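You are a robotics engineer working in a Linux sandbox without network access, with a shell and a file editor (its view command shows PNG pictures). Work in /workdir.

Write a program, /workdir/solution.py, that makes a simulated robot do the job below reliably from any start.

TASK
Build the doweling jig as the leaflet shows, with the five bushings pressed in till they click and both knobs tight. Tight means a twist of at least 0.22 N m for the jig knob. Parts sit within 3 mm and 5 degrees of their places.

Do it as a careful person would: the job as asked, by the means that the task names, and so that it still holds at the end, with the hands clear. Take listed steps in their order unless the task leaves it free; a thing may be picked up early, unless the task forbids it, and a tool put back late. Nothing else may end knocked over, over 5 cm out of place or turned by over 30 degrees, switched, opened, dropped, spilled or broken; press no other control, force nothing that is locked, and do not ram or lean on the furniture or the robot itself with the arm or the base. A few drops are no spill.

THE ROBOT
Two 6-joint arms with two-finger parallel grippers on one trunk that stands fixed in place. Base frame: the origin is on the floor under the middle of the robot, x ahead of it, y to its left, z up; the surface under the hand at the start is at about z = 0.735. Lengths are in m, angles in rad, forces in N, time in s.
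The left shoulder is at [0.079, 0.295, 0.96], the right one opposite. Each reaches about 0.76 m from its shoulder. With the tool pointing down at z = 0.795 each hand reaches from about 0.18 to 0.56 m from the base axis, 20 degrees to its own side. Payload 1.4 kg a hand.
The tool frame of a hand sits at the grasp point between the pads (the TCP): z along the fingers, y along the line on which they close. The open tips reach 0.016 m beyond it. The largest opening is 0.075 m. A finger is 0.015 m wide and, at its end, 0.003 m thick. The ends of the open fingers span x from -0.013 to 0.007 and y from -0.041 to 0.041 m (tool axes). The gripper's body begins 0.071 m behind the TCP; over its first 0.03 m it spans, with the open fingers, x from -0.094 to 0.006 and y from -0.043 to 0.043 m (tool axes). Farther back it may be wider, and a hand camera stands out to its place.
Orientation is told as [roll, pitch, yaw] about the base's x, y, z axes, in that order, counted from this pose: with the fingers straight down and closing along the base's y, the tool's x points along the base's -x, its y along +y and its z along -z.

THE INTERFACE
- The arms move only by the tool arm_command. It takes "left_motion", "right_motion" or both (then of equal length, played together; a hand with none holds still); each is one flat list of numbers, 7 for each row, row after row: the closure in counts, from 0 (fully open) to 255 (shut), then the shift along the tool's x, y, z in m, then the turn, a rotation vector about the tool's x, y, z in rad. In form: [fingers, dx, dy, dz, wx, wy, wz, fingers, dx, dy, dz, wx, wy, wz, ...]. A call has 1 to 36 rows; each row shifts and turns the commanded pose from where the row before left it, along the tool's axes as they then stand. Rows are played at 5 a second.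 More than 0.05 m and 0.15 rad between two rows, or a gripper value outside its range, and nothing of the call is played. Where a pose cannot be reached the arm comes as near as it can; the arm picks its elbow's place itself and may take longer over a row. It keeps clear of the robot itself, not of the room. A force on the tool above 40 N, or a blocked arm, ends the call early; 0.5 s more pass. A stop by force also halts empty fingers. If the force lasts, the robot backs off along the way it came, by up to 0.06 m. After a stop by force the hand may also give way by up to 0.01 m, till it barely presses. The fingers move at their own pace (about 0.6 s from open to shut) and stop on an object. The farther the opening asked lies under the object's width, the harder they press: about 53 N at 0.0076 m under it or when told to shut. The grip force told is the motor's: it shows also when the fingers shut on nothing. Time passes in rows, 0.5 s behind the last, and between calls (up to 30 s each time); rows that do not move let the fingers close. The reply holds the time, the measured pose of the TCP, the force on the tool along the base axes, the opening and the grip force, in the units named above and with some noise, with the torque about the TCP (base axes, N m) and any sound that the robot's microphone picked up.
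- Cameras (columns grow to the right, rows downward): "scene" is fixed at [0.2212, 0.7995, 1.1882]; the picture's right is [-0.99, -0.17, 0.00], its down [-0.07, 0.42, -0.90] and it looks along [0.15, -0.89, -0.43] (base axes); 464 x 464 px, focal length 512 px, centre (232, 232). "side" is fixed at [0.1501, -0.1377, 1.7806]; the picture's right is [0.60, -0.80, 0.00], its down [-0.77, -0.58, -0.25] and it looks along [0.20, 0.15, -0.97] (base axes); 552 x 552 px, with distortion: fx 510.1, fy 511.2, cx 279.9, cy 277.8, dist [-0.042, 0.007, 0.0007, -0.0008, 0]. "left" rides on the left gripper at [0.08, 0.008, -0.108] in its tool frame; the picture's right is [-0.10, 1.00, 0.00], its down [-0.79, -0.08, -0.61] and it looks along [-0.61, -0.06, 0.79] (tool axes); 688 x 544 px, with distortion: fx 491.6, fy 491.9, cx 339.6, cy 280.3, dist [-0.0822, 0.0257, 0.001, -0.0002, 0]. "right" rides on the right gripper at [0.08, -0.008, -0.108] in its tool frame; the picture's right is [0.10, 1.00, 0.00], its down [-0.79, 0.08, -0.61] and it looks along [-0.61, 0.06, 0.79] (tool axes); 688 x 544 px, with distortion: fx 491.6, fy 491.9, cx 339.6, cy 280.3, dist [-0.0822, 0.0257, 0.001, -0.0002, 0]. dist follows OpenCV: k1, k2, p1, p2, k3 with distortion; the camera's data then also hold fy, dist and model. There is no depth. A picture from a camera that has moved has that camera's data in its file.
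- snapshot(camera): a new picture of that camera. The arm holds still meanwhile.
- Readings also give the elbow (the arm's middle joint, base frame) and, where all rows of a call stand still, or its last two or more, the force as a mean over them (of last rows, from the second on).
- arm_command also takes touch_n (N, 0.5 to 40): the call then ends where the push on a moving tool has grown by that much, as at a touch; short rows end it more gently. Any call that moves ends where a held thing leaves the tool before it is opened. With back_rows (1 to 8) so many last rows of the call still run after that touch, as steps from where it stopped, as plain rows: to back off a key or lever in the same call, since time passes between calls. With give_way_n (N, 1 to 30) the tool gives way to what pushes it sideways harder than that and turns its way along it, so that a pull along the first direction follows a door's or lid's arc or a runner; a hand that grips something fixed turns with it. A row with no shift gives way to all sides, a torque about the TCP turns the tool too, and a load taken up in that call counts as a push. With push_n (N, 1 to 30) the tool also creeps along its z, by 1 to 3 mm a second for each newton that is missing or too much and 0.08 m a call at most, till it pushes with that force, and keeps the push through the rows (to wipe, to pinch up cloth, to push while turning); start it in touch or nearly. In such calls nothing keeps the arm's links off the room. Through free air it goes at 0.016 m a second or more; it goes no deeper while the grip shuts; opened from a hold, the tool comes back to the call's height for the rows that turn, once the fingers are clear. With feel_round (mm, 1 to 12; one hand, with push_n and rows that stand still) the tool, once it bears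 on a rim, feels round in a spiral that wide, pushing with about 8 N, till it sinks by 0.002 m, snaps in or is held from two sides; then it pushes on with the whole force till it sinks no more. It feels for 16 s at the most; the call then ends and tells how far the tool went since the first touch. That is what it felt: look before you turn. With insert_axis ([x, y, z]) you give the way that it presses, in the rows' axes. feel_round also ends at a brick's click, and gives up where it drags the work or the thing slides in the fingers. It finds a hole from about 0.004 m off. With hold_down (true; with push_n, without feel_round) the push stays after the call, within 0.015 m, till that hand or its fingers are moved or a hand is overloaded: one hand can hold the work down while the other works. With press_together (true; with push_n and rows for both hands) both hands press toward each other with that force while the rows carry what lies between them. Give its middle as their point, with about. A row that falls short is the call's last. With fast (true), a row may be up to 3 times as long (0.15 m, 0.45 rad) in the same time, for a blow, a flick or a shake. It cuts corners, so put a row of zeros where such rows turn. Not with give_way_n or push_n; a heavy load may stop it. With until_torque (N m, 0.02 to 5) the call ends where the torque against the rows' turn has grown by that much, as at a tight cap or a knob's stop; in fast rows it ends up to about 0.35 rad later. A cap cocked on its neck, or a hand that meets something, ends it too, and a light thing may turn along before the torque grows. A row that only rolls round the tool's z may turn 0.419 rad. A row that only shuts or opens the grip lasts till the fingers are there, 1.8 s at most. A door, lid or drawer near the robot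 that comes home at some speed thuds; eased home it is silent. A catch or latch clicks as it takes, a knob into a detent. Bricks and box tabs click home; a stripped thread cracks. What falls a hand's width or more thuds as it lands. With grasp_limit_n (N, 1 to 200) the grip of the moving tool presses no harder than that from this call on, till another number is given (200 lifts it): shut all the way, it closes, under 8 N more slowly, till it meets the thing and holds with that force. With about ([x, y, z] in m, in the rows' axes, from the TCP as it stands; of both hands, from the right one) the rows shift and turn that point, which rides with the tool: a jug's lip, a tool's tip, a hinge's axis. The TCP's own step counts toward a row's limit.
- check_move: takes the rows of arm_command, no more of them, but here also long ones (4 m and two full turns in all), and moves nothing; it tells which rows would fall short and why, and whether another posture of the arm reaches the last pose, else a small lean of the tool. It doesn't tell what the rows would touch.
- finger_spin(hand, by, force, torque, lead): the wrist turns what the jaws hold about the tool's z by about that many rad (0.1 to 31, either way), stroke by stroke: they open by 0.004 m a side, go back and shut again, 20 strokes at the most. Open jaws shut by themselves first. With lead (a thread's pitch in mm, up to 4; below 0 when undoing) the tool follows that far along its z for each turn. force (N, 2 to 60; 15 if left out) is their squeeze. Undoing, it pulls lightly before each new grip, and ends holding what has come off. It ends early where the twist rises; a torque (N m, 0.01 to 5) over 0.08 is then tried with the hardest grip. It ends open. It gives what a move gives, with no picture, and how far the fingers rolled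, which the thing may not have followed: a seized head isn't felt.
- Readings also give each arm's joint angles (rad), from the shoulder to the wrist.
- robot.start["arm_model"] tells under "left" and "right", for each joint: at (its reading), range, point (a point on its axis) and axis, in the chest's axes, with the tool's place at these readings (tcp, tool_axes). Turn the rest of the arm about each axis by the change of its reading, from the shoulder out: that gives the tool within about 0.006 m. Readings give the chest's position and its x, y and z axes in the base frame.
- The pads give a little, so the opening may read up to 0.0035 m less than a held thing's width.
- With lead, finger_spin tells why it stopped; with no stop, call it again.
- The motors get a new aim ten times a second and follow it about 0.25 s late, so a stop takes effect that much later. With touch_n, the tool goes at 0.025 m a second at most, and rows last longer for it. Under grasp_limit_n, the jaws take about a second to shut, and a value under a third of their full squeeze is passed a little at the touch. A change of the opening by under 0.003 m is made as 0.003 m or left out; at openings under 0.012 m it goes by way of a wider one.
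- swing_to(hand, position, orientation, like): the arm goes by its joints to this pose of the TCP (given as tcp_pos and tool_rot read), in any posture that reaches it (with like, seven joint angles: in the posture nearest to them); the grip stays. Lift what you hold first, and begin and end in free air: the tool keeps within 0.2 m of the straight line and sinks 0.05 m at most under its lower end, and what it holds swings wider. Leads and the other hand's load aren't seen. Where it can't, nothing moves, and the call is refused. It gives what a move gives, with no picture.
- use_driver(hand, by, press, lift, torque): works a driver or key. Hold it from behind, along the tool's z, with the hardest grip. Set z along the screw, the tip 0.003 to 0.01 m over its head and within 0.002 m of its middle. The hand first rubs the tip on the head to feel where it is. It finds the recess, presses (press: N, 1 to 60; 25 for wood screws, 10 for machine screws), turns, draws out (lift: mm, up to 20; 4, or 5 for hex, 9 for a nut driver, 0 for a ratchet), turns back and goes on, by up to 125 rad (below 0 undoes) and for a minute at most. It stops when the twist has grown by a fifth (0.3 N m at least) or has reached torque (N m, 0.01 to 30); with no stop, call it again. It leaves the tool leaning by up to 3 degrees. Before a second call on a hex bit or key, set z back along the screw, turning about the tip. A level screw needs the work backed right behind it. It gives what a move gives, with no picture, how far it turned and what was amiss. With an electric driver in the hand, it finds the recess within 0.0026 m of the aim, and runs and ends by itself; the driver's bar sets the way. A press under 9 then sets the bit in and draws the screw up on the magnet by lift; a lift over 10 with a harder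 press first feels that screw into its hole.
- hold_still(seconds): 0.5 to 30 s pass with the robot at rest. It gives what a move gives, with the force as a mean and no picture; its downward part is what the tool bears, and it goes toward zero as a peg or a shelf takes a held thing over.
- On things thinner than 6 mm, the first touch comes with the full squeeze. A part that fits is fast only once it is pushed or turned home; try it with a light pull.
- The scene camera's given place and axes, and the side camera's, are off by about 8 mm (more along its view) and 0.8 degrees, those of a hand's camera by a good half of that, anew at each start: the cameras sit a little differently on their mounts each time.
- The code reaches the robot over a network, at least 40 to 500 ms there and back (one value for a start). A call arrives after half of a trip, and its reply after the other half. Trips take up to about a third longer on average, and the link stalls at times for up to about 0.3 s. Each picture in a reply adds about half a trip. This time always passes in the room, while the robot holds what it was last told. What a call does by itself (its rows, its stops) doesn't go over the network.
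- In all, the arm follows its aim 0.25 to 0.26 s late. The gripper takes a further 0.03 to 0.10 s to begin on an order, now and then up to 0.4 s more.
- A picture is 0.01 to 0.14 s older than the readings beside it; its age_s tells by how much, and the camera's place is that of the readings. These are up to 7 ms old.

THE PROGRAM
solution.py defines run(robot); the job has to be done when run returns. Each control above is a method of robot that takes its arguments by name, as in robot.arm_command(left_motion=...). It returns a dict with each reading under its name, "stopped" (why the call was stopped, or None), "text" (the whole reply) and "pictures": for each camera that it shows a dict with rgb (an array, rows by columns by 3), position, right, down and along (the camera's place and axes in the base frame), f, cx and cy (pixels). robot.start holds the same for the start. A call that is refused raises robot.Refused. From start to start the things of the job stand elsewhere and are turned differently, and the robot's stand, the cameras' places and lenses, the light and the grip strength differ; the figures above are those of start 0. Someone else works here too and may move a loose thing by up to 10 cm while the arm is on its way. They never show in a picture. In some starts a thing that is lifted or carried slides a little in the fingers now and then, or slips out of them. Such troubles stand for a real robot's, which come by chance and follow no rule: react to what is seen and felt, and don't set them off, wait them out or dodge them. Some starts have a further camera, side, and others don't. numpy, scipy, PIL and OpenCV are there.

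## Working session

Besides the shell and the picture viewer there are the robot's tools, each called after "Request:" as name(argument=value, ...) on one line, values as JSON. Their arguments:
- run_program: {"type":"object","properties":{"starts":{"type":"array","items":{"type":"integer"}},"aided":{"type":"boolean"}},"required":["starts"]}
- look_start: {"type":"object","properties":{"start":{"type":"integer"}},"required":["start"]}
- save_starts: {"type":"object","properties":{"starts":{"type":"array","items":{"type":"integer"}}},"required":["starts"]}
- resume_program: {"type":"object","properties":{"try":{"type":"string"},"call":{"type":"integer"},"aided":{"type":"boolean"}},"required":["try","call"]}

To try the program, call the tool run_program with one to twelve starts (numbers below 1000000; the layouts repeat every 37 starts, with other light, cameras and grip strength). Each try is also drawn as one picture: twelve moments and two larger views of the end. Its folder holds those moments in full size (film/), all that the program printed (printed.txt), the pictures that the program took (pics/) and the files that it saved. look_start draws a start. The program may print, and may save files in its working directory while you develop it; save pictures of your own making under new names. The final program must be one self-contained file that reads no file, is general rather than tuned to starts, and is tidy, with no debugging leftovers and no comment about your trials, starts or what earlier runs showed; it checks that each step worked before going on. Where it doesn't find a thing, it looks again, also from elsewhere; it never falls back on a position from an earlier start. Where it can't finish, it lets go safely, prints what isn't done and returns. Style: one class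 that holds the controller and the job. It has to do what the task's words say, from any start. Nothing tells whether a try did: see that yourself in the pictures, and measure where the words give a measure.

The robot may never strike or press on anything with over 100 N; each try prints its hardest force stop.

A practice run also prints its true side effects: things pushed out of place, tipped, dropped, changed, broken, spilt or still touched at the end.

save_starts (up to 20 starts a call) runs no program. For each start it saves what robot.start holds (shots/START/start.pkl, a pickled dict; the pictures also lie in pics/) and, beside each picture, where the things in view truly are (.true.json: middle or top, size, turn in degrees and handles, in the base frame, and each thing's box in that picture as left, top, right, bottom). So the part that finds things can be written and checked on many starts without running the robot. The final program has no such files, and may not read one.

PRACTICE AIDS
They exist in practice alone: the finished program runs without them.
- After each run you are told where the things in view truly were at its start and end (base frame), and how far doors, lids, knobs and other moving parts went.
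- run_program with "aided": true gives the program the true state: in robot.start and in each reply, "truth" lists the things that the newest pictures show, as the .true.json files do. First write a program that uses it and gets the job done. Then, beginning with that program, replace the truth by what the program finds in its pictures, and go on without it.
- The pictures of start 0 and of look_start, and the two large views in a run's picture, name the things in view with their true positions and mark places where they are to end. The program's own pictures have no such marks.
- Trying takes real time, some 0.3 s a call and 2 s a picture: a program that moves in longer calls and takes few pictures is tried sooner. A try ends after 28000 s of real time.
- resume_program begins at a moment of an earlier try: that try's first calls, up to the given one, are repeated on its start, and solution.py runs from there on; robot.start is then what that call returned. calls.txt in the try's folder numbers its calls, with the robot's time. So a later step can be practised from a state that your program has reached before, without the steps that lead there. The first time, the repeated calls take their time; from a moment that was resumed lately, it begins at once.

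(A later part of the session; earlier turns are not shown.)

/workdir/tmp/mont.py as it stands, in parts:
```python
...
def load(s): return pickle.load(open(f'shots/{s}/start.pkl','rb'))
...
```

```bash
cd /workdir; cat dev/h_plan.py dev/j_job.py dev/z_dev.py dev/x_full.py dev/lab.py
```

```text
    # ------------------------------------------------------------ planning

    def room(self, points, slack, but=()):
        """The least room that each set of points has, beyond its slack, from the bench and the things on it."""
        flat = points.reshape(-1, 3)
        room = np.minimum(flat[:, 2] - TABLE, 0.05)
        near = flat[:, 0] < 0.23
        room[near] = np.minimum(room[near], distance_to(PLINTH, flat[near]) + 4 * MM)
        for part in self.parts:
            if part not in but:
                frame = self.where(part)
                near = ((flat - frame[:3, 3])**2).sum(1) < (RADIUS[part.kind] + 0.035)**2
                if near.any():
                    room[near] = np.minimum(room[near], distance_to(part.shape, local(frame, flat[near])))
        return (room.reshape(points.shape[:-1]) - slack).min(-1)

    def margin(self, hand, tools):
        """How far the arm is from the ends of its range with the tool truly at these poses."""
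        return joint_margin(solve_joints(hand, inverse(self.trunk(hand)) @ tools) - self.calibration[hand][:6])

    def rate(self, hand, tools, width, part, rise, aslant=False):
        """The cost of each pose for the hand, opened so wide: infinite where it is out of reach or something is in the
        way. The hand comes from rise above it or, if aslant, along its fingers."""
        width = np.broadcast_to(width, tools.shape[:-2]).ravel()
        _, first, back = np.unique(np.c_[tools.reshape(-1, 16), width].round(4) + 0.0, axis=0, return_index=True, return_inverse=True)
        way = np.repeat(tools.reshape(-1, 4, 4)[first, None], 3, 1)
        away = -way[:, :1, :3, 2] if aslant else UP
        way[..., :3, 3] += 4 * MM * UP + away * np.array([[0], [min(0.02, rise / 2)], [rise]])
        margin, lean = self.margin(hand, way).min(1), np.arccos(-way[:, 0, 2, 2].clip(-1, 1))
        cost, reached = np.full(len(way), np.inf), np.flatnonzero((margin > 0.04) & (lean < 66 * DEG))
        shut, slack = gripper_points(0)
        opening = gripper_points(1)[0] - shut
        for some in np.array_split(reached, len(reached) // 200 + 1):
            points = shut + opening * width[first[some], None, None, None]
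            room = self.room(points @ way[some, :, :3, :3].swapaxes(-1, -2) + way[some, :, None, :3, 3], slack, [part]).min(1)
            cost[some] = np.where(room > 0, np.maximum(1.5 - room / (2.5 * MM), 0), np.inf)
        cost += np.maximum(1.5 - 6 * margin, 0) + lean**2
        for tool in (tool for who, tool in self.shunned if who == hand):
            cost += 2 * np.exp(-(((way[:, 0] - tool) * (3, 3, 3, 25))**2).sum((1, 2)))
        return cost[back.ravel()].reshape(tools.shape[:-2])

    def taking_costs(self, hand, part, frames, wanted=True):
        """For the part at each of these frames: the cost of taking it by each grip, from above and aslant."""
        grip = grips_for(part)
        usable = np.broadcast_to(wanted, grip.cost.shape)
        costs = np.full((2, len(frames), len(usable)), np.inf)
        for aslant in (0, 1)[:1 + (len(frames) == 1)]:
            tools = frames[:, None] @ grip.take[usable]
            costs[aslant][:, usable] = self.rate(hand, tools, grip.width[usable] + 2 * GAP, part, HOVER, aslant) + 0.3 * aslant
        return costs + grip.cost

    def placing_costs(self, hand, part, frames, rise, wanted):
        """The cost of setting the part down at each of these frames in each grip."""
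        grip = grips_for(part)
        costs = np.full((len(frames), len(wanted)), np.inf)
        costs[:, wanted] = self.rate(hand, frames[:, None] @ grip.hold[wanted], grip.width[wanted] + 2 * LET_GO, part, rise)
        if part.kind == "knob" and frames[0, 2, 3] > TABLE + BAR_TOP * MM:
            costs += np.isinf(np.roll(costs, 3, 0)) + 0.5 * np.isinf(np.roll(costs, 6, 0))
        return costs

    def cheapest(self, part, taking, frames, rise, onward=0.0):
        """The cheapest move of the part, in one grip, to one of the frames."""
        grip, best = grips_for(part), Record(cost=np.inf)
        for hand in HANDS:
            first = taking[hand].min(0)
            total = self.placing_costs(hand, part, frames, rise, np.isfinite(first)) + first + np.reshape(onward, (-1, 1))
            if total.min() < best.cost:
                goal, index = np.unravel_index(total.argmin(), total.shape)
                best = Record(cost=total.min(), part=part, hand=hand, take=grip.take[index], hold=grip.hold[index],
                              width=grip.width[index], least=grip.least[index], aslant=taking[hand][:, index].argmin(),
                              roll=norm(twist_between(grip.take[index], grip.hold[index])[3:]), goal=goal, stage=None)
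        return best

    def free_spots(self, part):
        """Spots on the bench, well apart, that are handy and clear enough to set the part down."""
        spots = np.array([(x, y, TABLE + 0.008) for x in np.arange(0.26, 0.53, 0.015) for y in np.arange(-0.5, 0.33, 0.015)])
        spots = spots[[cv2.pointPolygonTest(self.bench_area, spot[:2], False) > 0 for spot in spots]]
        clear = np.min([distance_to(other.shape, local(self.where(other), spots)) for other in self.parts if other is not part], 0)
        rating, chosen = np.minimum(clear, 0.065) - 0.12 * np.hypot(spots[:, 0] - 0.36, 0.4 * (spots[:, 1] - part.frame[1, 3])), []
        for index in np.argsort(-rating):
            if clear[index] > 0.026 and all(norm(spots[index] - spot) > 0.05 for spot in chosen):
                chosen.append(spots[index])
        return [spot * (1, 1, 0) for spot in chosen]

    def plan(self, parts, goals, rise):
        """The best next move to bring one of the parts to one of the goals: straight there, or first to a spot
        on the bench where either hand can take it in a better grip."""
        taking = [{hand: self.taking_costs(hand, part, self.where(part)[None])[:, 0] for hand in HANDS} for part in parts]
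        best = min((self.cheapest(part, costs, goals, rise) for part, costs in zip(parts, taking)), key=lambda move: move.cost)
        if best.cost < DEAR:
            return best
        for part, costs in zip(parts, taking):
            every = np.ones(len(grips_for(part).hold), bool)
            last = {hand: self.placing_costs(hand, part, goals, rise, every).min(0) for hand in HANDS}
            for tried, spot in enumerate(self.free_spots(part)):
                if not np.isfinite(list(costs.values())).any() or best.cost < DEAR - 1.5 + 0.25 * tried:
                    break
                frames = laid_out(RESTS[part.kind][0], spot)
                body = outline(part.shape[:1], UP, 0.01)[0]
                frames = frames[self.room(np.array([place(frame, body) + 0.012 * UP for frame in frames]), 8 * MM, [part]) > 0]
                if len(frames):
                    onward = np.min([(self.taking_costs(hand, part, frames, np.isfinite(last[hand]))[0] + last[hand]).min(1)
                                     for hand in HANDS], 0)
                    good = np.argsort(onward)[:8]
                    move = self.cheapest(part, costs, frames[good], HOVER, onward[good] + DETOUR)
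                    if move.cost < best.cost:
                        best, move.stage = move, frames[good[move.goal]]
        return best

    # ------------------------------------------------------------ the job

    def find_all(self):
        """Looks over the bench till the bed and all the parts are known."""
        while self.surveys < 3 and (len(self.tied) < 2 or any(self.lacking(seat.kind) for seat in self.seats)):
            self.survey()
        if len(self.tied) < 2:
            raise Mishap("the bed was not found")
        spots = [part.frame[:2, 3] for part in self.parts if part.kind != "leaflet"]
        self.bench_area = cv2.convexHull(np.array(spots, np.float32))

    def search(self, kind, spot):
        """Looks for a part around the spot where it was last known."""
        for offset in (0, 0), (0.1, 0.1), (0.1, -0.1), (-0.1, -0.1), (-0.1, 0.1):
            if self.lacking(kind):
                views = self.look_at(np.r_[spot[:2] + offset, TABLE], 0.2)
                if views:
                    self.find_large(views) if kind in FOOTPRINTS else self.find_small(views, 9, 12, 2)

    def fetch(self, seat):
        """Brings a part to its seat, by way of the bench where its first grip won't do."""
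        if not self.loose(seat.kind):
            self.survey(9)
        for _ in range(4):
            if not self.loose(seat.kind):
                raise Mishap(f"no {seat.kind} was found")
            lift = 6 * MM * (seat.kind in HEADS or seat.kind == "knob")
            goals = np.array([shifted(self.bed.frame @ frame, lift * UP) for frame in seat.frames])
            move = self.plan(self.loose(seat.kind), goals, seat.entry + 0.012 - lift)
            if not np.isfinite(move.cost):
                raise Mishap(f"no hand can bring the {seat.kind} to its place")
            self.pick(move)
            if move.stage is None:
                self.insert(move, seat)
                return self.start_knob(move, seat) if seat.kind == "knob" else self.leave_seated(move, seat)
            self.put_down(move, move.stage)
        raise Mishap(f"no good grip on the {seat.kind} was found")

    def recover(self, mishap):
        """Gets the hands empty and clear, and finds again what was lost."""
        lost = getattr(mishap, "part", None)
        if lost and lost is not self.bed:
            spot = self.where(lost)[:3, 3]
            self.parts = [part for part in self.parts if part is not lost]
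            self.carried = None
        for hand in HANDS:
            if self.tool(hand)[2, 3] < TABLE + 0.15:
                self.relax(hand)
                self.rise(hand)
        if self.carried:
            self.put_down(self.carried, self.carried.origin)
        if lost is self.bed:
            self.loosen(self.bed, on_bench(0.06, 0.3))
            self.survey()
        elif lost:
            self.search(lost.kind, spot)

    def fit(self, seat):
        """Does one step of the leaflet; after a mishap it goes on from what then is the case."""
        last = None
        for _ in range(8):
            try:
                if last:
                    print(f"Trying again: {last}.")
                    self.recover(last)
                if seat.part is None:
                    self.fetch(seat)
                if seat.kind in HEADS:
                    self.press(seat)
                if seat.kind == "knob":
                    self.screw_down(seat)
                seat.done = True
                return
            except Mishap as mishap:
                last = mishap
        raise last

    def build(self):
        try:
            self.find_all()
            for seat in self.seats:
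                self.fit(seat)
        except Mishap as mishap:
            print(f"Stopped: {mishap}.")
        with suppress(Mishap):
            if self.carried:
                self.put_down(self.carried, self.carried.origin)
        for hand in HANDS:
            with suppress(Mishap):
                self.park(hand)
        undone = [seat.kind for seat in self.seats if not seat.done]
        print("Not done: " + ", ".join(undone) + "." if undone else "The jig is built.")


def run(robot):
    JigBuilder(robot).build()


# ==== development only ====
import pickle as _pk, time as _time, os as _os, re as _re
np.set_printoptions(precision=2, suppress=True, linewidth=170)
class Spy:
    def __init__(s, robot, n=0):
        s.r=robot; s.start=robot.start; s.Refused=robot.Refused; s.n=n; s.f=open('log.pkl','wb'); s.put('start',{},robot.start); s.truth=robot.start.get('truth')
    def put(s,name,kw,o):
        o=dict(o); o['pictures']={k:{a:b for a,b in p.items() if a!='rgb'} for k,p in o.get('pictures',{}).items()}; o.pop('arm_model',None)
        _pk.dump((s.n,name,kw,o),s.f); s.f.flush()
    def __getattr__(s,name):
        def f(**kw):
            o=getattr(s.r,name)(**kw); s.n+=1; s.put(name,kw,o)
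            if o.get('truth'): s.truth=o['truth']
            return o
        return f
START=int(_re.findall(r'start(\d+)',_os.getcwd())[-1]) if 'start' in _os.getcwd() else 0
_NAMES={'jig bed':'bed','jig fence':'fence','jig stop':'stop','guide bar':'bar','turned spacer':'spacer','thick jig washer':'washer','small drill bushing':'small bushing','medium drill bushing':'medium bushing','large drill bushing':'large bushing','jig knob':'knob','bushing holder':'holder'}
class Dev(JigBuilder):
    quiet=False; trace_calls=False
    def note(s,*a): print(f"[{s.robot.n} {s.reading['t']:.0f}s]",*a,flush=True)
    def call(s,control,**kw):
        r=super().call(control,**kw); extra=[l for l in s.reading['text'].split('\n') if not _re.match(r'(t:|left_|right_|chest|left joints|right joints|stops so far)',l)]
        if r or extra: s.note('  !',control,r,extra)
        s.watch()
        return r
    def sight(s,view,part,needed=0.4):
        a=s.where(part,view); t=s.true_chain(view.hand,view.joints)[0]; r=super().sight(view,part,needed); b=s.where(part,view); t2=s.true_chain(view.hand,view.joints)[0]
        if not s.quiet:
            d=twist_between(inverse(t)@a,inverse(t2)@b); s.note(f'  sight {part.kind} {r:.2f} in tool',d[:3]/MM,d[3:]/DEG)
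            s.shown=(view,)
            if part.kind not in('bed','spacer') or part.parent is not s.bed and part is not s.bed or r<.7: s.draw(view)
        return r
    def draw(s,view):
        im=view.rgb[...,::-1].copy()
        for p in s.parts:
            e=s.visible_edges(view,p)[:2]
            if len(e[0]):
                for u in trace(view,s.camera(view),s.where(p,view),*e)[1]: cv2.circle(im,tuple(int(k) for k in np.round(u).clip(-9,1e4)),0,(255,0,255),-1)
        cv2.imwrite(f'v{view.n:03d}.jpg',im[::-1,::-1],[1,93])
    def look(s,hand):
        v=super().look(hand); v.n=s.robot.n
        if not s.quiet: _pk.dump((s.state(),{k:x for k,x in vars(v).items() if k in('hand','joints','width','focal','centre','rgb','n')}),open(f'view{v.n:03d}.pkl','wb'))
        return v
    def state(s):
        return _pk.dumps({k:v for k,v in vars(s).items() if k not in('robot','reading','shown','views','close')}|{'reading':{k:v for k,v in s.reading.items() if k not in('pictures','arm_model')}})
    def checkpoint(s,tag):
        open(f'cp{s.robot.n:03d}.pkl','wb').write(s.state()); s.note('== checkpoint',tag)
    @classmethod
    def restore(c,robot,run,n):
        s=c.__new__(c); s.robot=Spy(robot,n); vars(s).update(_pk.load(open(f'/workdir/runs/{run}/cp{n:03d}.pkl','rb')))
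        for p in s.parts: p.shape=SHAPES.get(p.kind,p.shape)
        if not hasattr(s,'command'): s.command={h:s.read_tool(h) for h in HANDS}
        return s
    seen_truth={}
    def watch(s):
        pass
    def true_of(s,part):
        T=[t for t in s.robot.truth or [] if _NAMES.get(t['name'])==part.kind]
        if not T: return ''
        t=min(T,key=lambda t:norm(t['centre']-s.where(part)[:3,3])); return f"TRUE {t['centre']} y{t['yaw']} t{t['tilt']}"
    def survey(s,ways=1):
        s.quiet=True; t=_time.time(); super().survey(ways); s.quiet=False
        s.note('survey',round(_time.time()-t),'s real; lacking',[k for k in list(RESTS)+['leaflet'] if s.lacking(k)])
    def look_at(s,spot,d):
        q=s.quiet; s.quiet=False; V=super().look_at(spot,d); s.quiet=q; s.note('  look_at',spot,d,[v.hand for v in V]); s.close=V; return V
    def best_sightings(s,views,spot,kinds,ways=1):
        r=super().best_sightings(views,spot,kinds,ways)
        if len(views)==1 and r and r[0].score>.2: s.note('   sightings',spot[:2],[(k.kind[:6],round(float(k.score),2)) for k in r[:3]])
        return r
    def accept(s,views,g):
        q=s.quiet; s.quiet=len(views)>1; super().accept(views,g); s.quiet=q; s.note('  found',g.kind,round(float(g.score),2),s.parts[-1].frame[:3,3]*1000)
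    def identify(s,views,kind,frames,reach):
        r=super().identify(views,kind,frames,reach); s.last_score=r.score; return r
    def refind(s,view,part):
        try: super().refind(view,part)
        finally: s.note('  refind',part.kind,round(float(s.last_score),2),s.true_of(part))
    def plan(s,parts,goals,rise):
        t=_time.time(); m=super().plan(parts,goals,rise)
        if np.isfinite(m.cost): s.note('plan',m.part.kind,m.hand,f'cost {m.cost:.1f} stage',m.stage is not None and m.stage[:2,3],f'lean {np.arccos(-(s.where(m.part)@m.take)[2,2])/DEG:.0f}>{np.arccos(-m.hold[2,2])/DEG:.0f} roll {m.roll/DEG:.0f} aslant {m.aslant} {_time.time()-t:.0f}s')
        return m
    def pick(s,m):
        try: super().pick(m)
        finally: s.note('  picked',m.part.kind,f"width {s.reading[m.hand+'_gripper_width']/MM:.1f}/{m.width/MM:.0f}",s.reading[m.hand+'_grasp_force'])
    def feed(s,m,goal,entry,end):
        n=s.robot.n; e=twist_between(goal,s.where(m.part)); h=super().feed(m,goal,entry,end); e2=twist_between(goal,s.where(m.part))
        s.note(f'  feed {s.robot.n-n} calls from',e[:3]/MM,e[3:]/DEG,'to',e2[:3]/MM,s.reading[m.hand+'_force'],s.true_of(m.part)); return h
    def stroke(s,hand,axis,angle,piece,force,limit):
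        r=super().stroke(hand,axis,angle,piece,force,limit); s.note(f'  stroke {r[0]/DEG:.0f}/{angle/DEG:.0f} F{force}',r[1],[(t['centre'][2],t['yaw']) for t in s.robot.truth or [] if t['name']=='jig bed' or t['name']=='jig knob' and t['centre'][2]>.8]); return r
    def lean_on(s,hand,tools,point,force,rest=2,**o):
        r=super().lean_on(hand,tools,point,force,rest,**o)
        if s.closure[hand]==255 and s.reading[hand+'_gripper_width']<0.01: s.note('  press',force,s.reading[hand+'_force'],(s.tool(hand)-tools[0])[:3,3]/MM,f'lean {np.arccos(-tools[0][2,2])/DEG:.0f}')
        return r
    def fit(s,seat):
        if not seat.done: s.checkpoint(seat.kind); super().fit(seat)
    def find_all(s):
        if s.bench_area is None: super().find_all()
    def recover(s,m):
        s.note('MISHAP',m); super().recover(m)
def run(robot):
    import traceback
    J=Dev(Spy(robot))
    try: J.build()
    except Exception: print(traceback.format_exc()[-700:])
    
import sys,pickle,time,glob,os
D='/workdir/dev/'
FILES=sorted(glob.glob(D+'[a-m]_*.py'))
exec(compile(''.join(open(f).read() for f in FILES),'sol','exec'))
np.set_printoptions(precision=2,suppress=True,linewidth=170)
TRUTH=pickle.load(open('/workdir/tmp/T.pkl','rb'))
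NAMES={'jig bed':'bed','jig fence':'fence','jig stop':'stop','guide bar':'bar','turned spacer':'spacer','thick jig washer':'washer','small drill bushing':'small bushing','medium drill bushing':'medium bushing','large drill bushing':'large bushing','jig knob':'knob','bushing holder':'holder'}
def fake(start): return JigBuilder(Record(start=start))
def load_view(J,l):
    h=l['hand']; J.reading=dict(J.reading); J.reading.update({h+'_tcp_pos':l['p'],h+'_tool_rot':l['rpy'],h+'_gripper_width':l['w']})
    return J.make_view(h,l['pic'])
def overlay(J,view,sc=1,parts=None,flip=True):
    im=cv2.resize(view.rgb,None,fx=sc,fy=sc,interpolation=cv2.INTER_CUBIC)[...,::-1].copy()
    for p in parts or (J.parts+[new_part('fingers',np.eye(4),view.hand)]*(view.width>0.07)):
        e=J.visible_edges(view,p)[:2]
        if len(e[0])==0: continue
        for u in trace(view,J.camera(view),J.where(p,view),*e)[1]:
            cv2.circle(im,tuple(int(k) for k in np.round((u+0.5)*sc-0.5).clip(-9,1e4)),int(sc>2),(255,0,0),-1)
    return im[::-1,::-1].copy() if flip else im
def sheet(ims,cols,out='/workdir/tmp/m.png'):
    H=max(i.shape[0] for i in ims);W=max(i.shape[1] for i in ims)
    ims=[np.pad(i,((0,H-i.shape[0]),(0,W-i.shape[1]),(0,0))) for i in ims]
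    while len(ims)%cols: ims.append(ims[0]*0)
    cv2.imwrite(out,np.vstack([np.hstack(ims[i:i+cols]) for i in range(0,len(ims),cols)]))
def load_log(run):
    out=[]; f=open(f'/workdir/runs/{run}/log.pkl','rb')
    files=sorted([g for g in glob.glob(f'/workdir/runs/{run}/pics/*.png') if g.endswith(('left.png','right.png'))],key=lambda g:(int(os.path.basename(g).split('_')[0]),g))
    while True:
        try: out.append(pickle.load(f))
        except EOFError: break
    shots=[e for e in out if e[1]=='snapshot' and e[2]['camera'] in HANDS]
    for e,g in zip(shots[::-1],files[::-1]): e[3]['pictures'][e[2]['camera']]['file']=g
    for h,g in zip(HANDS,files):
        if h in out[0][3]['pictures']: out[0][3]['pictures'][h]['file']=g
    return out
def with_rgb(o):
    o=dict(o); o['pictures']={k:dict(p,rgb=cv2.imread(p['file'])[...,::-1].copy()) for k,p in o['pictures'].items() if 'file' in p}; return o
def survey_views(run,count=12):
    L=load_log(run); J=fake(with_rgb(L[0][3])); V=[]
    for n,name,kw,o in L[1:]:
        if name=='snapshot':
            h=kw['camera']; V.append(J.make_view(h,with_rgb(o)['pictures'][h]))
            if len(V)==count: break
        elif 'left_tcp_pos' in o: J.reading=o
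    return J,V
def truth_frame(t):
    k=NAMES[t['name']]; c=np.array(t['centre']); yaw=t['yaw']*DEG
    if k=='stop': yaw+=np.pi/2
    if 'bushing' in k: return shifted(pose(axes=rot_z(yaw+np.pi))@RESTS[k][0],(*c[:2],0))
    return pose((*c[:2],TABLE),rot_z(yaw))
def truth_scene(s):
    J=fake(pickle.load(open('/workdir/shots/6/start.pkl','rb')))
    for t in TRUTH[s]:
        k=NAMES.get(t['name'])
        if k=='bed': J.bed.frame=truth_frame(t)
        elif k: J.add(new_part(k,truth_frame(t)),on_bench(.001,.01))
    J.bench_area=cv2.convexHull(np.array([p.frame[:2,3] for p in J.parts],np.float32))
    return J
def load_state(run,n):
    st,v=pickle.load(open(f'/workdir/runs/{run}/view{n:03d}.pkl','rb')); J=JigBuilder.__new__(JigBuilder); vars(J).update(pickle.loads(st))
    for p in J.parts: p.shape=SHAPES.get(p.kind,p.shape)
    view=Record(**v,fields={},free=np.ones(v['rgb'].shape[:2],np.uint8),tones=develop(dict(rgb=v['rgb'],f=500,cx=0,cy=0)).tones); J.mask_gripper(view)
    return J,view
def crop(J,view,point,half=50,sc=4,parts=None):
    c=project(view,J.camera(view),point); im=overlay(J,view,sc,parts,False) if parts!=[] else cv2.resize(view.rgb[...,::-1].copy(),None,fx=sc,fy=sc,interpolation=cv2.INTER_CUBIC)
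    return cv2.getRectSubPix(im,(2*half*sc,2*half*sc),tuple(float(k) for k in np.clip(c,0,(687,543))*sc))[::-1,::-1].copy()
def unpack(item):
    J=JigBuilder.__new__(JigBuilder); vars(J).update(pickle.loads(item[0])); V=[]
    for p in J.parts: p.shape=SHAPES.get(p.kind,p.shape)
    for v in item[1]:
        view=Record(**v,fields={},free=np.ones(v['rgb'].shape[:2],np.uint8),tones=develop(dict(rgb=v['rgb'],f=500,cx=0,cy=0)).tones); J.mask_gripper(view); view.unexplained=J.unexplained(view); V.append(view)
    return J,V,item[2]
```

```bash
cd /workdir; cat dev/i_act.py
```

```text
    # ------------------------------------------------------------ handling parts

    def carry_over(self, part, parent, shift, turn):
        """From now on the part rides with this parent; its pose there is known to about this shift and turn."""
        frame = self.where(part)
        part.parent = parent
        part.frame = inverse(self.origin(part)) @ frame
        self.forget(part, np.r_[np.broadcast_to(shift, 3), np.broadcast_to(turn, 3)])

    def held_by(self, hand):
        return [part for part in self.parts if part.parent == hand]

    def refind(self, view, part):
        """Fits a part that should lie before the hand anew. Raises a Mishap unless it lies about as was believed."""
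        self.parts.remove(part)
        view.unexplained = self.unexplained(view)
        way = max(RESTS[part.kind], key=lambda way: way.frame[2, :3] @ part.frame[2, :3])
        centre = place(part.frame, local(way.frame, TABLE * UP))
        turns = np.arange(-3, 4) * 2 * DEG if part.kind in FOOTPRINTS else way.turns
        found = self.identify([view], part.kind, [turned(part.frame, centre, turn) for turn in turns], 0.011)
        if found.score < FAINT:
            raise Lost(part, f"the {part.kind} is not where it was")
        self.parts.append(part)
        change = twist_between(part.frame, found.frame)
        part.frame = found.frame
        self.forget(part, on_bench(1.5 * MM, min(3 * DEG, MM / RADIUS[part.kind]) * (len(turns) > 1)))
        self.sight(view, part, 0.3)
        if abs(change[5]) > 9 * DEG and part.kind != "knob":
            raise Mishap(f"the {part.kind} has turned")

    def pick(self, move):
        """Takes the part as planned and lifts it."""
        part, hand = move.part, move.hand

        def aim(back):
            tool = self.where(part) @ move.take
            return shifted(tool, back * (-tool[:3, 2] if move.aslant else UP))

        self.set_jaws(hand, move.width + 2 * GAP + 0.014)
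        self.go_to(hand, aim(HOVER))
        self.settle(hand, aim(0.03), 4 * MM, 6 * MM, tries=1)
        self.shunned.append((hand, aim(0)))
        self.refind(self.look(hand), part)
        if self.margin(hand, aim(0)) < 0.01:
            raise Mishap(f"the {part.kind} is out of reach in this grip")
        self.set_jaws(hand, move.width + 2 * GAP)
        self.settle(hand, aim(0.025), 2 * MM, 5 * MM)
        self.settle(hand, aim(0.008), 1 * MM, 3 * MM)
        if self.settle(hand, aim(0), 1 * MM, 1 * MM) > 3:
            raise Mishap(f"the hand did not get to the {part.kind}")
        squeeze = move.width - self.work_jaws(hand, 0)
        if not move.least < squeeze < 4.5 * MM:
            self.work_jaws(hand, move.width + 2 * GAP)
            raise Mishap(f"the fingers did not get the {part.kind} squarely")
        self.shunned.pop()
        self.carried, move.origin = move, part.frame
        self.carry_over(part, hand, np.array([1, 0.5, 1]) * MM, np.array([0.7, 1.5, 0.7]) * DEG + 0.3 * move.roll)
        nominal, tool = inverse(move.hold), self.tool(hand)
        part.frame = shifted(nominal, (part.frame[:3, 3] - nominal[:3, 3]) * (1, 0, 1))
        self.steer(hand, [shifted(tool, 0.008 * UP + back * (-tool[:3, 2] if move.aslant else UP)) for back in (0, HOVER)], 0.025, rest=0)

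    def check_hold(self, move):
        """Looks at the held part, which may have slid in the fingers. Returns the view."""
        part, hand = move.part, move.hand
        if self.reading[hand + "_gripper_width"] < move.width - 6 * MM:
            raise Lost(part, f"the {part.kind} slipped out")
        view = self.look(hand)
        self.loosen(part, np.r_[np.array([1, 0.1, 1]) * MM, np.array([0.3, 1.5, 0.3]) * DEG])
        if self.sight(view, part, 0.55) < 0.55:
            self.loosen(part, np.r_[np.array([3, 0.5, 3]) * MM, np.array([3, 8, 3]) * DEG])
            self.sight(view, part, 0.4)
        return view

    def see_jig(self, view):
        """Corrects the place of the bed and of what stands on it, as this hand sees them."""
        self.loosen(self.bed, np.array([0.6 * MM, 0.6 * MM, 0, 0, 0, 0.3 * DEG]))
        if self.sight(view, self.bed, 0.7) < 0.7:
            doubt = self.doubt.copy()
            self.loosen(self.bed, np.array([6 * MM, 6 * MM, 0, 0, 0, 3 * DEG]))
            share = self.sight(view, self.bed, 0.6)
            if share < 0.6:
                self.doubt = doubt
            if share < 0.4 and len(self.visible_edges(view, self.bed)[0]) > 60:
                raise Lost(self.bed, "the bed is not where it was")
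        for part in self.parts:
            if part.kind in ("spacer", "bar") and part.parent is self.bed:
                self.sight(view, part, 0.6)

    def look_past(self, move, view, tool):
        """Sees the jig from where, beside this pose, the held bar hides it least."""
        def shown(beside):
            supposed = Record(**{**vars(view), "joints": self.joints_for(move.hand, beside)})
            return sum(len(self.visible_edges(supposed, seat.part)[0]) for seat in self.seats if seat.kind == "spacer")

        besides = [shifted(tool, self.bed.frame[:3, :3] @ (x, y, 0.015)) for x in (0, -0.04, 0.04, -0.08, 0.08) for y in (-0.05, 0.05)]
        besides = [beside for beside in besides if np.isfinite(self.rate(move.hand, beside[None], OPEN, move.part, 0))]
        if besides:
            self.steer(move.hand, [max(besides, key=shown)], 0.025, rest=2)
            self.see_jig(self.check_hold(move))
            self.steer(move.hand, [tool], 0.025)

    def feed(self, move, goal, entry, end):
        """Lets the held part down toward its goal in short, soft steps, keeping it centred, and rubs it about where
        it catches. Returns the height at which it is left."""
        part, hand = move.part, move.hand
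        tip = (0, 0, -SHANK * MM * (part.kind in HEADS and goal[2, 2] > 0.7))
        heights, rubs, idle = [], 0, self.lead(hand)
        while True:
            heights.append(place(self.where(part), tip)[2] - place(goal, tip)[2])
            height = heights[-1]
            most = np.r_[7 * MM, 7 * MM, (18 if end + 3 * MM < height < entry - 3 * MM else 12) * MM, np.full(3, 2 * DEG)]
            stalled = len(heights) > 3 and heights[-4] - height < MM and idle[2] - self.lead(hand)[2] > most[2] - 3 * MM
            if height < end or stalled and (rubs == 2 or height < end + 2 * MM) or len(heights) > 40:
                return height
            if stalled:
                rubs, heights = rubs + 1, []
                shares, base = np.arange(1, 33) / 33, twisted(self.read_tool(hand), idle)
                offsets = [(3 + 3 * rubs) * MM * np.sin(np.pi * share)**0.7 * rot_z(6 * np.pi * share)[:, 0] for share in shares]
                self.play({hand: self.rows(hand, [shifted(base, offset - 9 * MM * UP) for offset in offsets])})
                continue
            step = 3 * MM if abs(height - entry) < 5 * MM else 8 * MM
            aim = shifted(goal, max(height - step, end - 4 * MM) * UP) @ inverse(part.frame)
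            if self.steer(hand, [aim], leads=(idle - most, idle + most)):
                return height

    def let_go(self, move):
        self.relax(move.hand)
        self.carried = None
        self.work_jaws(move.hand, move.width + 2 * LET_GO)

    def rise(self, hand, height=0.03):
        self.steer(hand, [shifted(self.tool(hand), height * UP)], rest=0)

    def put_down(self, move, goal):
        """Sets the held part down on the bench."""
        part, hand = move.part, move.hand
        self.travel(hand, shifted(goal, 0.03 * UP) @ inverse(part.frame))
        self.check_hold(move)
        self.settle(hand, shifted(goal, 0.008 * UP) @ inverse(part.frame), 2 * MM, 3 * MM)
        self.feed(move, goal, 0.003, MM)
        self.let_go(move)
        part.parent, part.frame = None, goal
        self.forget(part, on_bench(3 * MM, 5 * DEG))
        self.rise(hand, HOVER)

    def seat_frame(self, seat, index):
        """Where the part belongs, in the bed's frame; a bushing's hole goes with the bar."""
        frame = seat.frames[index].copy()
        if seat.kind in HEADS:
            bar = next(part for part in self.parts if part.kind == "bar")
            frame[:2, 3] = place(bar.frame, (frame[0, 3] * np.sign(bar.frame[0, 0]), 0, 0))[:2]
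        return frame

    def insert(self, move, seat):
        """Brings the held part over its seat and feeds it onto its pegs or stud, or into its hole."""
        part, hand = move.part, move.hand
        end = 6 * MM if seat.kind in HEADS or seat.kind == "knob" else 1.5 * MM
        ends = [(0, 0, -SHANK * MM)] if seat.kind in HEADS else [(0, 0, 0)]
        if seat.kind in ("bar", "fence", "stop"):
            ends = [(0.7 * RADIUS[seat.kind] * side, 0, 0) for side in (-1, 1)]

        def goal():
            return self.bed.frame @ self.seat_frame(seat, move.goal)

        def aim(above):
            return shifted(goal(), (seat.entry + above) * UP) @ inverse(part.frame)

        self.travel(hand, aim(0.022))
        for _ in range(4):
            self.settle(hand, aim(0.01), 3 * MM, 4 * MM)
            view = self.check_hold(move)
            self.look_past(move, view, aim(0.01)) if part.kind == "bar" else self.see_jig(view)
            if self.margin(hand, np.array([aim(0), aim(end - seat.entry)])).min() < 0.01:
                break
            self.settle(hand, aim(0.003), 1 * MM, 2 * MM, place(part.frame, ends), 3)
            self.see_jig(self.check_hold(move))
            self.settle(hand, aim(0.002), 0.7 * MM, 1.5 * MM, place(part.frame, ends))
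            if self.feed(move, goal(), seat.entry, end + 2 * MM * (seat.kind == "knob")) < end + 2.5 * MM:
                return
            self.relax(hand)
            self.steer(hand, [aim(0.01)], 0.008)
            self.loosen(self.bed, np.array([2 * MM, 2 * MM, 0, 0, 0, DEG]))
        self.shunned.append((hand, aim(end - seat.entry)))
        raise Mishap(f"the {part.kind} would not go to its place")

    def leave_seated(self, move, seat):
        """Lets the part go, and sees that it stays at its seat."""
        part, hand = move.part, move.hand
        self.let_go(move)
        self.carry_over(part, self.bed, (0.4 * MM, 0.4 * MM, 2 * MM), (0.05 * DEG, 0.05 * DEG, 0.2 * DEG))
        part.frame, seat.part = shifted(self.seat_frame(seat, move.goal), 2 * MM * UP * (seat.kind in HEADS)), part
        share = self.sight(self.look(hand), part, 0.4)
        self.rise(hand, max(seat.entry + 0.012, 0.035))
        self.confirm(seat, share)

    def confirm(self, seat, share=0.0):
        """Makes sure, by another look if need be, that the seat's part is there and is down."""
        part, height = seat.part, seat.frames[0, 2, 3]
        for _ in range(2):
            if share < 0.5:
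                for view in self.look_at(place(self.where(part), (0, 0, 0.01)), 0.08):
                    self.see_jig(view)
                    share = self.sight(view, part, 0.4)
                    self.shunned.append((view.hand, self.tool(view.hand)))
        if share < 0.4 or part.frame[2, 3] > height + (4.5 + 1.5 * (seat.kind in HEADS)) * MM:
            seat.part = None
            raise Lost(part, f"the {part.kind} did not stay at its place")
        part.frame[2, 3] = height
        self.forget(part, np.array([0.4 * MM, 0.4 * MM, 0.1 * MM, 0.05 * DEG, 0.02 * DEG, 0.2 * DEG]))

    # ------------------------------------------------------------ pressing and screwing

    def lean_on(self, hand, tools, point, force, rest=2, **options):
        """Goes through these poses while pressing down on the point."""
        aims = [chain(hand, self.loaded(hand, tool, point, force))[0] for tool in tools]
        return self.play({hand: self.rows(hand, aims, 0.03)}, rest, **options)

    def press(self, seat):
        """Presses the bushing in with the shut fingertips, harder and harder, till it clicks."""
        part = seat.part

        def top():
            return place(self.where(part), (0, 0, (HEAD + 2) * MM))

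        tools = facing(top(), ALL_ROUND, (0, -8, 8, -14, 14, -20, 20, -28, 28))
        corners = np.array([(x, 0, FINGER_TIP) for x in (FINGER_FRONT, FINGER_HEEL[-1])]) * MM
        lowest = np.exp(-tools[:, 2, :3] @ corners.T / MM)
        tips = lowest @ corners / lowest.sum(1, keepdims=True)
        tools = tools @ np.array([pose(-tip) for tip in tips])
        options = [(cost + 4 * (1 + tool[2, 2]) + 0.3 * abs(solve_joints(hand, tool) - self.joints(hand)).max(), hand, index)
                   for hand in HANDS for index, (tool, cost) in enumerate(zip(tools, self.rate(hand, tools, 0, part, 0.03)))]
        for cost, hand, index in sorted(options):
            if np.isfinite(cost) and joint_margin(self.loaded(hand, tools[index], top(), 38)) > 0.02:
                break
        else:
            raise Mishap(f"no hand can press the {part.kind}")
        offset, tip = shifted(tools[index], -top()), tips[index]
        self.set_jaws(hand, 0.035)
        self.go_to(hand, shifted(offset, top() + 0.02 * UP))
        self.see_jig(self.look(hand))
        self.set_jaws(hand, 0)
        self.play({hand: []}, rest=2)
        self.settle(hand, shifted(offset, top() + 0.004 * UP), 1.2 * MM, 2 * MM, [tip])
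        self.steer(hand, [shifted(offset, top() - 0.002 * UP)])
        start, self.heard = self.tool(hand), ""
        for force in 8, 16, 22, 27, 31, 35, 38:
            stopped = self.lean_on(hand, [start], place(start, tip), force)
            if stopped or self.clicked() or norm((place(self.tool(hand), tip) - top())[:2]) > 7 * MM:
                break
        self.play({hand: self.rows(hand, [self.as_read(hand, shifted(start, up * UP)) for up in (0, 0.025)], 0.03)}, rest=0)
        if not self.clicked():
            self.shunned.append((hand, start))
            self.confirm(seat)
            raise Mishap(f"the {part.kind} did not click")

    def clicked(self):
        return "snap" in self.heard or "click" in self.heard

    def free_arc(self, hand, part, tools):
        """For poses that follow each other around the knob: the costs along the arc from each, for half a turn."""
        costs = self.rate(hand, tools, 0.05, part, 0.01)
        return costs[..., (np.arange(tools.shape[-3])[:, None] + np.arange(31)) % tools.shape[-3]]

    def best_stroke(self, part):
        """The hand, its first pose in the knob's frame and the angle for the best way to turn the knob."""
        frame, best = pose(self.where(part)[:3, 3]), (0.0,)
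        holds = np.array([pose(axes=rot_z(-step * ARC_STEP)) for step in range(60)]) @ KNOB_HOLDS[:, None]
        for hand in HANDS:
            costs = self.free_arc(hand, part, frame @ holds)
            worth = np.arange(31) / (1 + 0.5 * costs.cumsum(-1) / np.arange(1, 32) + 0.15 * np.maximum.accumulate(costs, -1))
            lean, first, steps = np.unravel_index(worth.argmax(), worth.shape)
            if worth.max() > best[0]:
                best = worth.max(), hand, holds[lean, first], steps * ARC_STEP
        if not best[0]:
            raise Mishap("no hand can turn the knob")
        return best[1:]

    def stroke(self, hand, axis, angle, piece, force, limit):
        """Turns the gripped knob clockwise, piece by piece, pressing on it so that the bed stays put.
        Returns how far it went, and the twists that were felt; it stops at the limit."""
        start, twists, done = self.tool(hand), [], 0.0
        if force:
            self.lean_on(hand, [start], axis, force, rest=0)
        while done < angle - DEG and (not twists or twists[-1] < limit):
            angles = np.linspace(done, min(done + piece, angle), int(np.ceil(min(piece, angle - done) / (7.5 * DEG))) + 1)[1:]
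            guard = {"until_torque": 0.2} if piece > 10 * DEG else {}
            stopped = self.lean_on(hand, [turned(start, axis, -a) for a in angles], axis, force, **guard)
            twists.append(limit if stopped else self.reading[hand + "_torque"][2])
            done = angles[-1]
        self.relax(hand)
        return wrap(heading(start[:3, 1]) - heading(self.tool(hand)[:3, 1]) - np.pi / 2) + np.pi / 2, twists

    def start_knob(self, move, seat):
        """Gives the knob, still in the grip it came in, its first turn, so that the thread takes."""
        part, hand = move.part, move.hand
        axis = self.where(part)[:3, 3]
        costs = self.free_arc(hand, part, np.array([turned(self.tool(hand), axis, -step * ARC_STEP) for step in range(60)]))[0]
        self.stroke(hand, axis, np.isfinite(costs[1:].cumsum()).sum() * ARC_STEP, np.pi, 3, 0.3)
        self.let_go(move)
        self.carry_over(part, self.bed, (0.3 * MM, 0.3 * MM, MM), (0.05 * DEG, 0.05 * DEG, 5 * DEG))
        part.frame, seat.part = pose((*seat.frames[0, :2, 3], part.frame[2, 3]), rot_z(heading(part.frame[:3, 0]))), part
        self.work_jaws(hand, 0.05)
        share = self.sight(self.look(hand), part, 0.4)
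        self.rise(hand, 0.025)
        if share < 0.4:
            seat.part = None
            raise Lost(part, "the knob did not stay on its stud")

    def see_knob(self, hand, part):
        view = self.look(hand)
        self.see_jig(view)
        self.loosen(part, (0, 0, MM, 0, 0, 20 * DEG))
        return self.sight(view, part, 0.5)

    def screw_down(self, seat):
        """Runs the knob down its stud stroke by stroke, and tightens it."""
        part, seated = seat.part, seat.frames[0, 2, 3]
        hand, hold, angle = self.best_stroke(part)
        self.set_jaws(hand, 0.05)
        self.go_to(hand, shifted(hold, self.where(part)[:3, 3] + 0.025 * UP))
        self.see_knob(hand, part)
        drag, snug, total, tightenings = [0.03], False, 0.0, 0
        while total < 20 * np.pi and tightenings < 3:
            axis = self.where(part)[:3, 3]
            self.settle(hand, shifted(hold, axis), 2 * MM, 2 * MM, tries=3)
            if self.work_jaws(hand, 0) < 0.033:
                self.work_jaws(hand, 0.05)
                self.rise(hand)
                raise Mishap("the fingers missed the knob")
            near, idle = part.frame[2, 3] < seated + 2.3 * MM, np.median(drag)
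            if snug:
                went, twists = self.stroke(hand, axis, min(angle, 45 * DEG), 3 * DEG, 22, idle + TIGHT)
            else:
                went, twists = self.stroke(hand, axis, angle, 45 * DEG if near else np.pi, 12 * near, idle + 0.2)
                drag += twists
            tight = snug and max(twists) > idle + (TIGHT if not tightenings else 0.7 * TIGHT)
            tightenings += snug and max(twists) > idle + 0.2
            snug, before, total = max(twists) >= idle + 0.2, total, total + max(went, 10 * DEG)
            part.frame = twisted(part.frame, np.array([0, 0, -PITCH * went / (2 * np.pi), 0, 0, -went]))
            part.frame[2, 3] = max(part.frame[2, 3], seated)
            self.work_jaws(hand, 0.05)
            if snug or total // (3 * np.pi) > before // (3 * np.pi):
                self.see_knob(hand, part)
            if tight:
                self.rise(hand)
                if part.frame[2, 3] > seated + 2.5 * MM:
                    raise Mishap("the knob jammed before it was down")
                return
            back = [shifted(turned(hold, np.zeros(3), -a), self.where(part)[:3, 3]) for a in np.linspace(went, 0, 2 + int(went / 0.3))[1:]]
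            self.play({hand: self.rows(hand, [self.as_read(hand, tool) for tool in back], fast=True)}, fast=True)
        self.rise(hand)
        raise Mishap("the knob did not get tight")
```

```bash
cd /workdir; ls runs | tail -30 | tr '\n' ' '; echo; for d in runs/007_*; do echo $d $(stat -c %y $d/printed.txt | cut -c12-19) $(ls -t --full-time $d | tail -1 | awk '{print $7}' | cut -c1-8); done; cat tmp/ed.py; cat tmp/fl.py; cat tmp/held.py; cat tmp/hover.py; python3 - <<'E'
import pickle,collections
T=pickle.load(open('tmp/T.pkl','rb'))
c=collections.Counter(t['name'] for s in T for t in T[s]); print(c)
E
```

```text
007_start0 007_start1 007_start13 007_start17 007_start20 007_start27 007_start29 007_start3 007_start30 007_start35 007_start36 007_start8 008_start1 008_start6 009_start6 010_start14 011_start14 012_start14 013_start14 014_start14 015_start14 016_start14 017_start0 017_start1 017_start14 017_start20 018_start14 018_start2 018_start5 018_start9 
runs/007_start0 23:16:51 00:00:00
runs/007_start1 23:16:47 00:00:00
runs/007_start13 23:16:18 00:00:00
runs/007_start17 23:16:14 00:00:00
runs/007_start20 23:16:43 00:00:00
runs/007_start27 23:16:50 00:00:00
runs/007_start29 23:16:18 00:00:00
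runs/007_start3 23:15:43 00:00:00
runs/007_start30 23:16:18 00:00:00
runs/007_start35 23:15:43 00:00:00
runs/007_start36 23:15:42 00:00:00
runs/007_start8 23:15:40 00:00:00
def sub(f,a,b,n=1):
    p='/workdir/dev/'+f; s=open(p).read()
    assert s.count(a)>=1 and (n==0 or s.count(a)==n),(f,s.count(a),a[:70])
    open(p,'w').write(s.replace(a,b))
def between(f,a,b,new):
    p='/workdir/dev/'+f; s=open(p).read(); assert s.count(a)==1,(f,s.count(a),a); i=s.index(a); j=s.index(b,i+1) if b else len(s)
    open(p,'w').write(s[:i]+new+s[j:])
# fl.py run hand n0 n1 : tcp, lead, force per call
exec(open('/workdir/dev/lab.py').read())
run,hand,a,b=sys.argv[1],sys.argv[2],int(sys.argv[3]),int(sys.argv[4]); L=load_log(run)
def rt(o): r,p,y=o[hand+'_tool_rot']; return pose(o[hand+'_tcp_pos'],rot_z(y)@rot_y(p)@rot_x(r)@DOWN)
C=rt(L[0][3]); np.set_printoptions(precision=1)
for n,call,kw,o in L[1:]:
    if call!='arm_command': continue
    rows=np.reshape(kw.get(hand+'_motion',[]),(-1,7))
    for r in rows: C=C@pose(r[1:4],rot(r[4:]))
    t=twist_between(rt(o),C)
    if a<=n<=b and len(rows): print(n,len(rows),rt(o)[:3,3]/MM,'lead',t[:3]/MM,t[3:]/DEG,'F',o[hand+'_force'],'w',round(o[hand+'_gripper_width']/MM,1),(o['stopped'] or '')[:0])
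    if len(rows) and (o['stopped'] or 'out of reach' in o['text']): C=rt(o)
# held.py run:n ... crops of the held part before sighting, raw and with the believed outline
exec(open('/workdir/dev/lab.py').read())
ims=[]
for a in sys.argv[1:]:
    run,n=a.split(':'); J,v=load_state(run,int(n)); p=[p for p in J.parts if p.parent==v.hand][0]
    c=J.where(p,v)[:3,3]; ims.append((crop(J,v,c,70,2,[]),crop(J,v,c,70,2,[p])))
sheet([i[0] for i in ims]+[i[1] for i in ims],len(ims))
# true place of each bushing/washer/knob against the bar at the start of each feed
exec(open('/workdir/dev/lab.py').read()); import re
for run in sys.argv[1:]:
    L={e[0]:e for e in load_log(run)}; kind=None; print('==',run)
    for l in open(f'runs/{run}/printed.txt'):
        m=re.match(r'\[(\d+) .*plan (.*?) (left|right) .*lean (\S+)',l)
        if m: kind,hand,lean=m.group(2,3,4)
        m=re.match(r'\[(\d+) .*feed (\d+) calls from (\[.*?\]) (\[.*?\]) to (\[.*?\])',l)
        if m and kind not in('stop','fence','bar','spacer'):
            out=[]
            for n in int(m[1])-int(m[2]),int(m[1]):
                o=L[n][3]; T=o['truth']; bar=[t for t in T if t['name']=='guide bar']; tcp=L[n][3].get(hand+'_tcp_pos') or L[n-1][3][hand+'_tcp_pos']
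                c=[t for t in T if NAMES.get(t['name'])==kind]
                if not c or not bar: continue
                t=min(c,key=lambda t:norm(np.array(t['centre'])-tcp)); p=local(pose(bar[0]['centre'],rot_z(bar[0]['yaw']*DEG)),t['centre'])/MM
                p[0]-=min((0,33,-33,62,-62,110,-110),key=lambda x:abs(x-p[0])); p[2]-={'washer':14,'knob':31}.get(kind,7); out.append(f"{p.round(0)} t{t['tilt']}")
            if out and abs(p[1])<30: print(m[1],kind[:6],hand[0],lean,m[2],'est',np.round(eval(re.sub(r'(\d\.?)\s+(?=[-\d])',r'\1,',m[3])),0),'true',out[0],'| est',np.round(eval(re.sub(r'(\d\.?)\s+(?=[-\d])',r'\1,',m[5])),0),'true',out[-1])
Counter({'turned spacer': 74, 'thick jig washer': 74, 'small drill bushing': 74, 'medium drill bushing': 74, 'jig knob': 73, 'jig bed': 37, 'jig fence': 37, 'jig stop': 37, 'guide bar': 37, 'large drill bushing': 37, 'bushing holder': 26, 'raised panel': 6, 'knob stile': 6})
```

```bash
cd /workdir; python3 tmp/fl.py 018_start9 left 410 420 2>&1 | tail -12;  python3 tmp/fl.py 018_start9 right 410 420 2>&1 | tail -12; ls shots | tr '\n' ' '; ls shots/5 shots/5/pics
```

```text
410 3 [314.3 191.  774.2] lead [ 1.5  1.4 -2.5] [-0.5  0.1  0.5] F [-0.4, 0.8, -0.6] w 39.5 
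412 2 [309.8 192.7 765.5] lead [ 2.5  1.4 -0.5] [-0.2 -0.6  0.6] F [1.5, -0.6, 0.2] w 25.5 
413 3 [312.  192.8 752.3] lead [ 1.2  1.3 -2.4] [-0.2 -0.3  0.4] F [0.0, -0.2, 1.0] w 25.5 
414 2 [310.9 192.4 750.3] lead [ 1.   1.7 -2.3] [-0.1  0.1  0.2] F [-0.3, -0.2, 1.0] w 25.5 
415 2 [308.9 192.5 744.8] lead [ 2.7  1.9 -4.9] [ 0.1 -0.3 -0. ] F [-0.6, 0.0, -0.2] w 25.5 
416 2 [308.7 192.2 744.5] lead [ 1.9  0.5 -2.2] [ 0.2 -0.2  0. ] F [-1.6, 0.4, 5.0] w 25.5 
417 2 [309.  192.5 744.5] lead [ 3.5  0.7 -4.5] [ 0.5 -0.7  0.1] F [-4.6, 0.8, 10.1] w 25.2 
418 2 [309.  192.1 744.3] lead [ 5.2  1.4 -6.5] [ 0.6 -1.   0.2] F [-4.4, 1.1, 11.6] w 24.9 
419 2 [309.1 192.4 744.2] lead [ 6.7  1.7 -8.5] [ 0.8 -1.3  0.1] F [-5.5, 1.2, 15.0] w 24.9 
420 2 [310.7 192.3 744.1] lead [ 5.1  1.8 -8.4] [ 0.8 -1.3  0.1] F [-3.5, -0.2, 10.5] w 15.4 
0 1 10 11 12 13 14 15 16 17 18 19 2 20 21 22 23 24 25 26 27 28 29 3 30 31 32 33 34 35 36 4 5 6 7 8 9 shots/5:
pics
start.pkl

shots/5/pics:
000_left.json
000_left.png
000_left.true.json
000_right.json
000_right.png
000_right.true.json
000_scene.json
000_scene.png
000_scene.true.json
000_side.json
000_side.png
000_side.true.json
```

```bash
cd /workdir; python3 - <<'E'
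import cv2,numpy as np,pickle
ims=[cv2.resize(cv2.imread(f'shots/{s}/pics/000_{c}.png'),(500,500)) for s,c in((5,'side'),(5,'scene'),(0,'side'))]
cv2.imwrite('tmp/m.png',np.hstack(ims))
T=pickle.load(open('tmp/T.pkl','rb'))
for s in (5,0):
    for t in T[s]:
        if t['name'] in('jig bed','raised panel','knob stile') or t['centre'][1]>.2: print(s,t['name'],t['centre'],t.get('size'),t['yaw'])
E
```

```text
5 jig bed [0.482, -0.09, 0.79] [0.28, 0.11, 0.109] -97.0
5 turned spacer [0.669, 0.236, 0.755] [0.03, 0.03, 0.04] 42.0
5 small drill bushing [0.41, 0.26, 0.743] [0.017, 0.017, 0.027] -116.0
0 jig bed [0.433, -0.066, 0.79] [0.28, 0.11, 0.109] -85.0
0 turned spacer [0.378, 0.235, 0.755] [0.03, 0.03, 0.04] 60.0
0 turned spacer [0.368, 0.322, 0.755] [0.03, 0.03, 0.04] -2.0
0 small drill bushing [0.525, 0.294, 0.743] [0.017, 0.017, 0.027] 178.0
0 bushing holder [0.542, 0.218, 0.748] [0.124, 0.084, 0.026] -74.0
```

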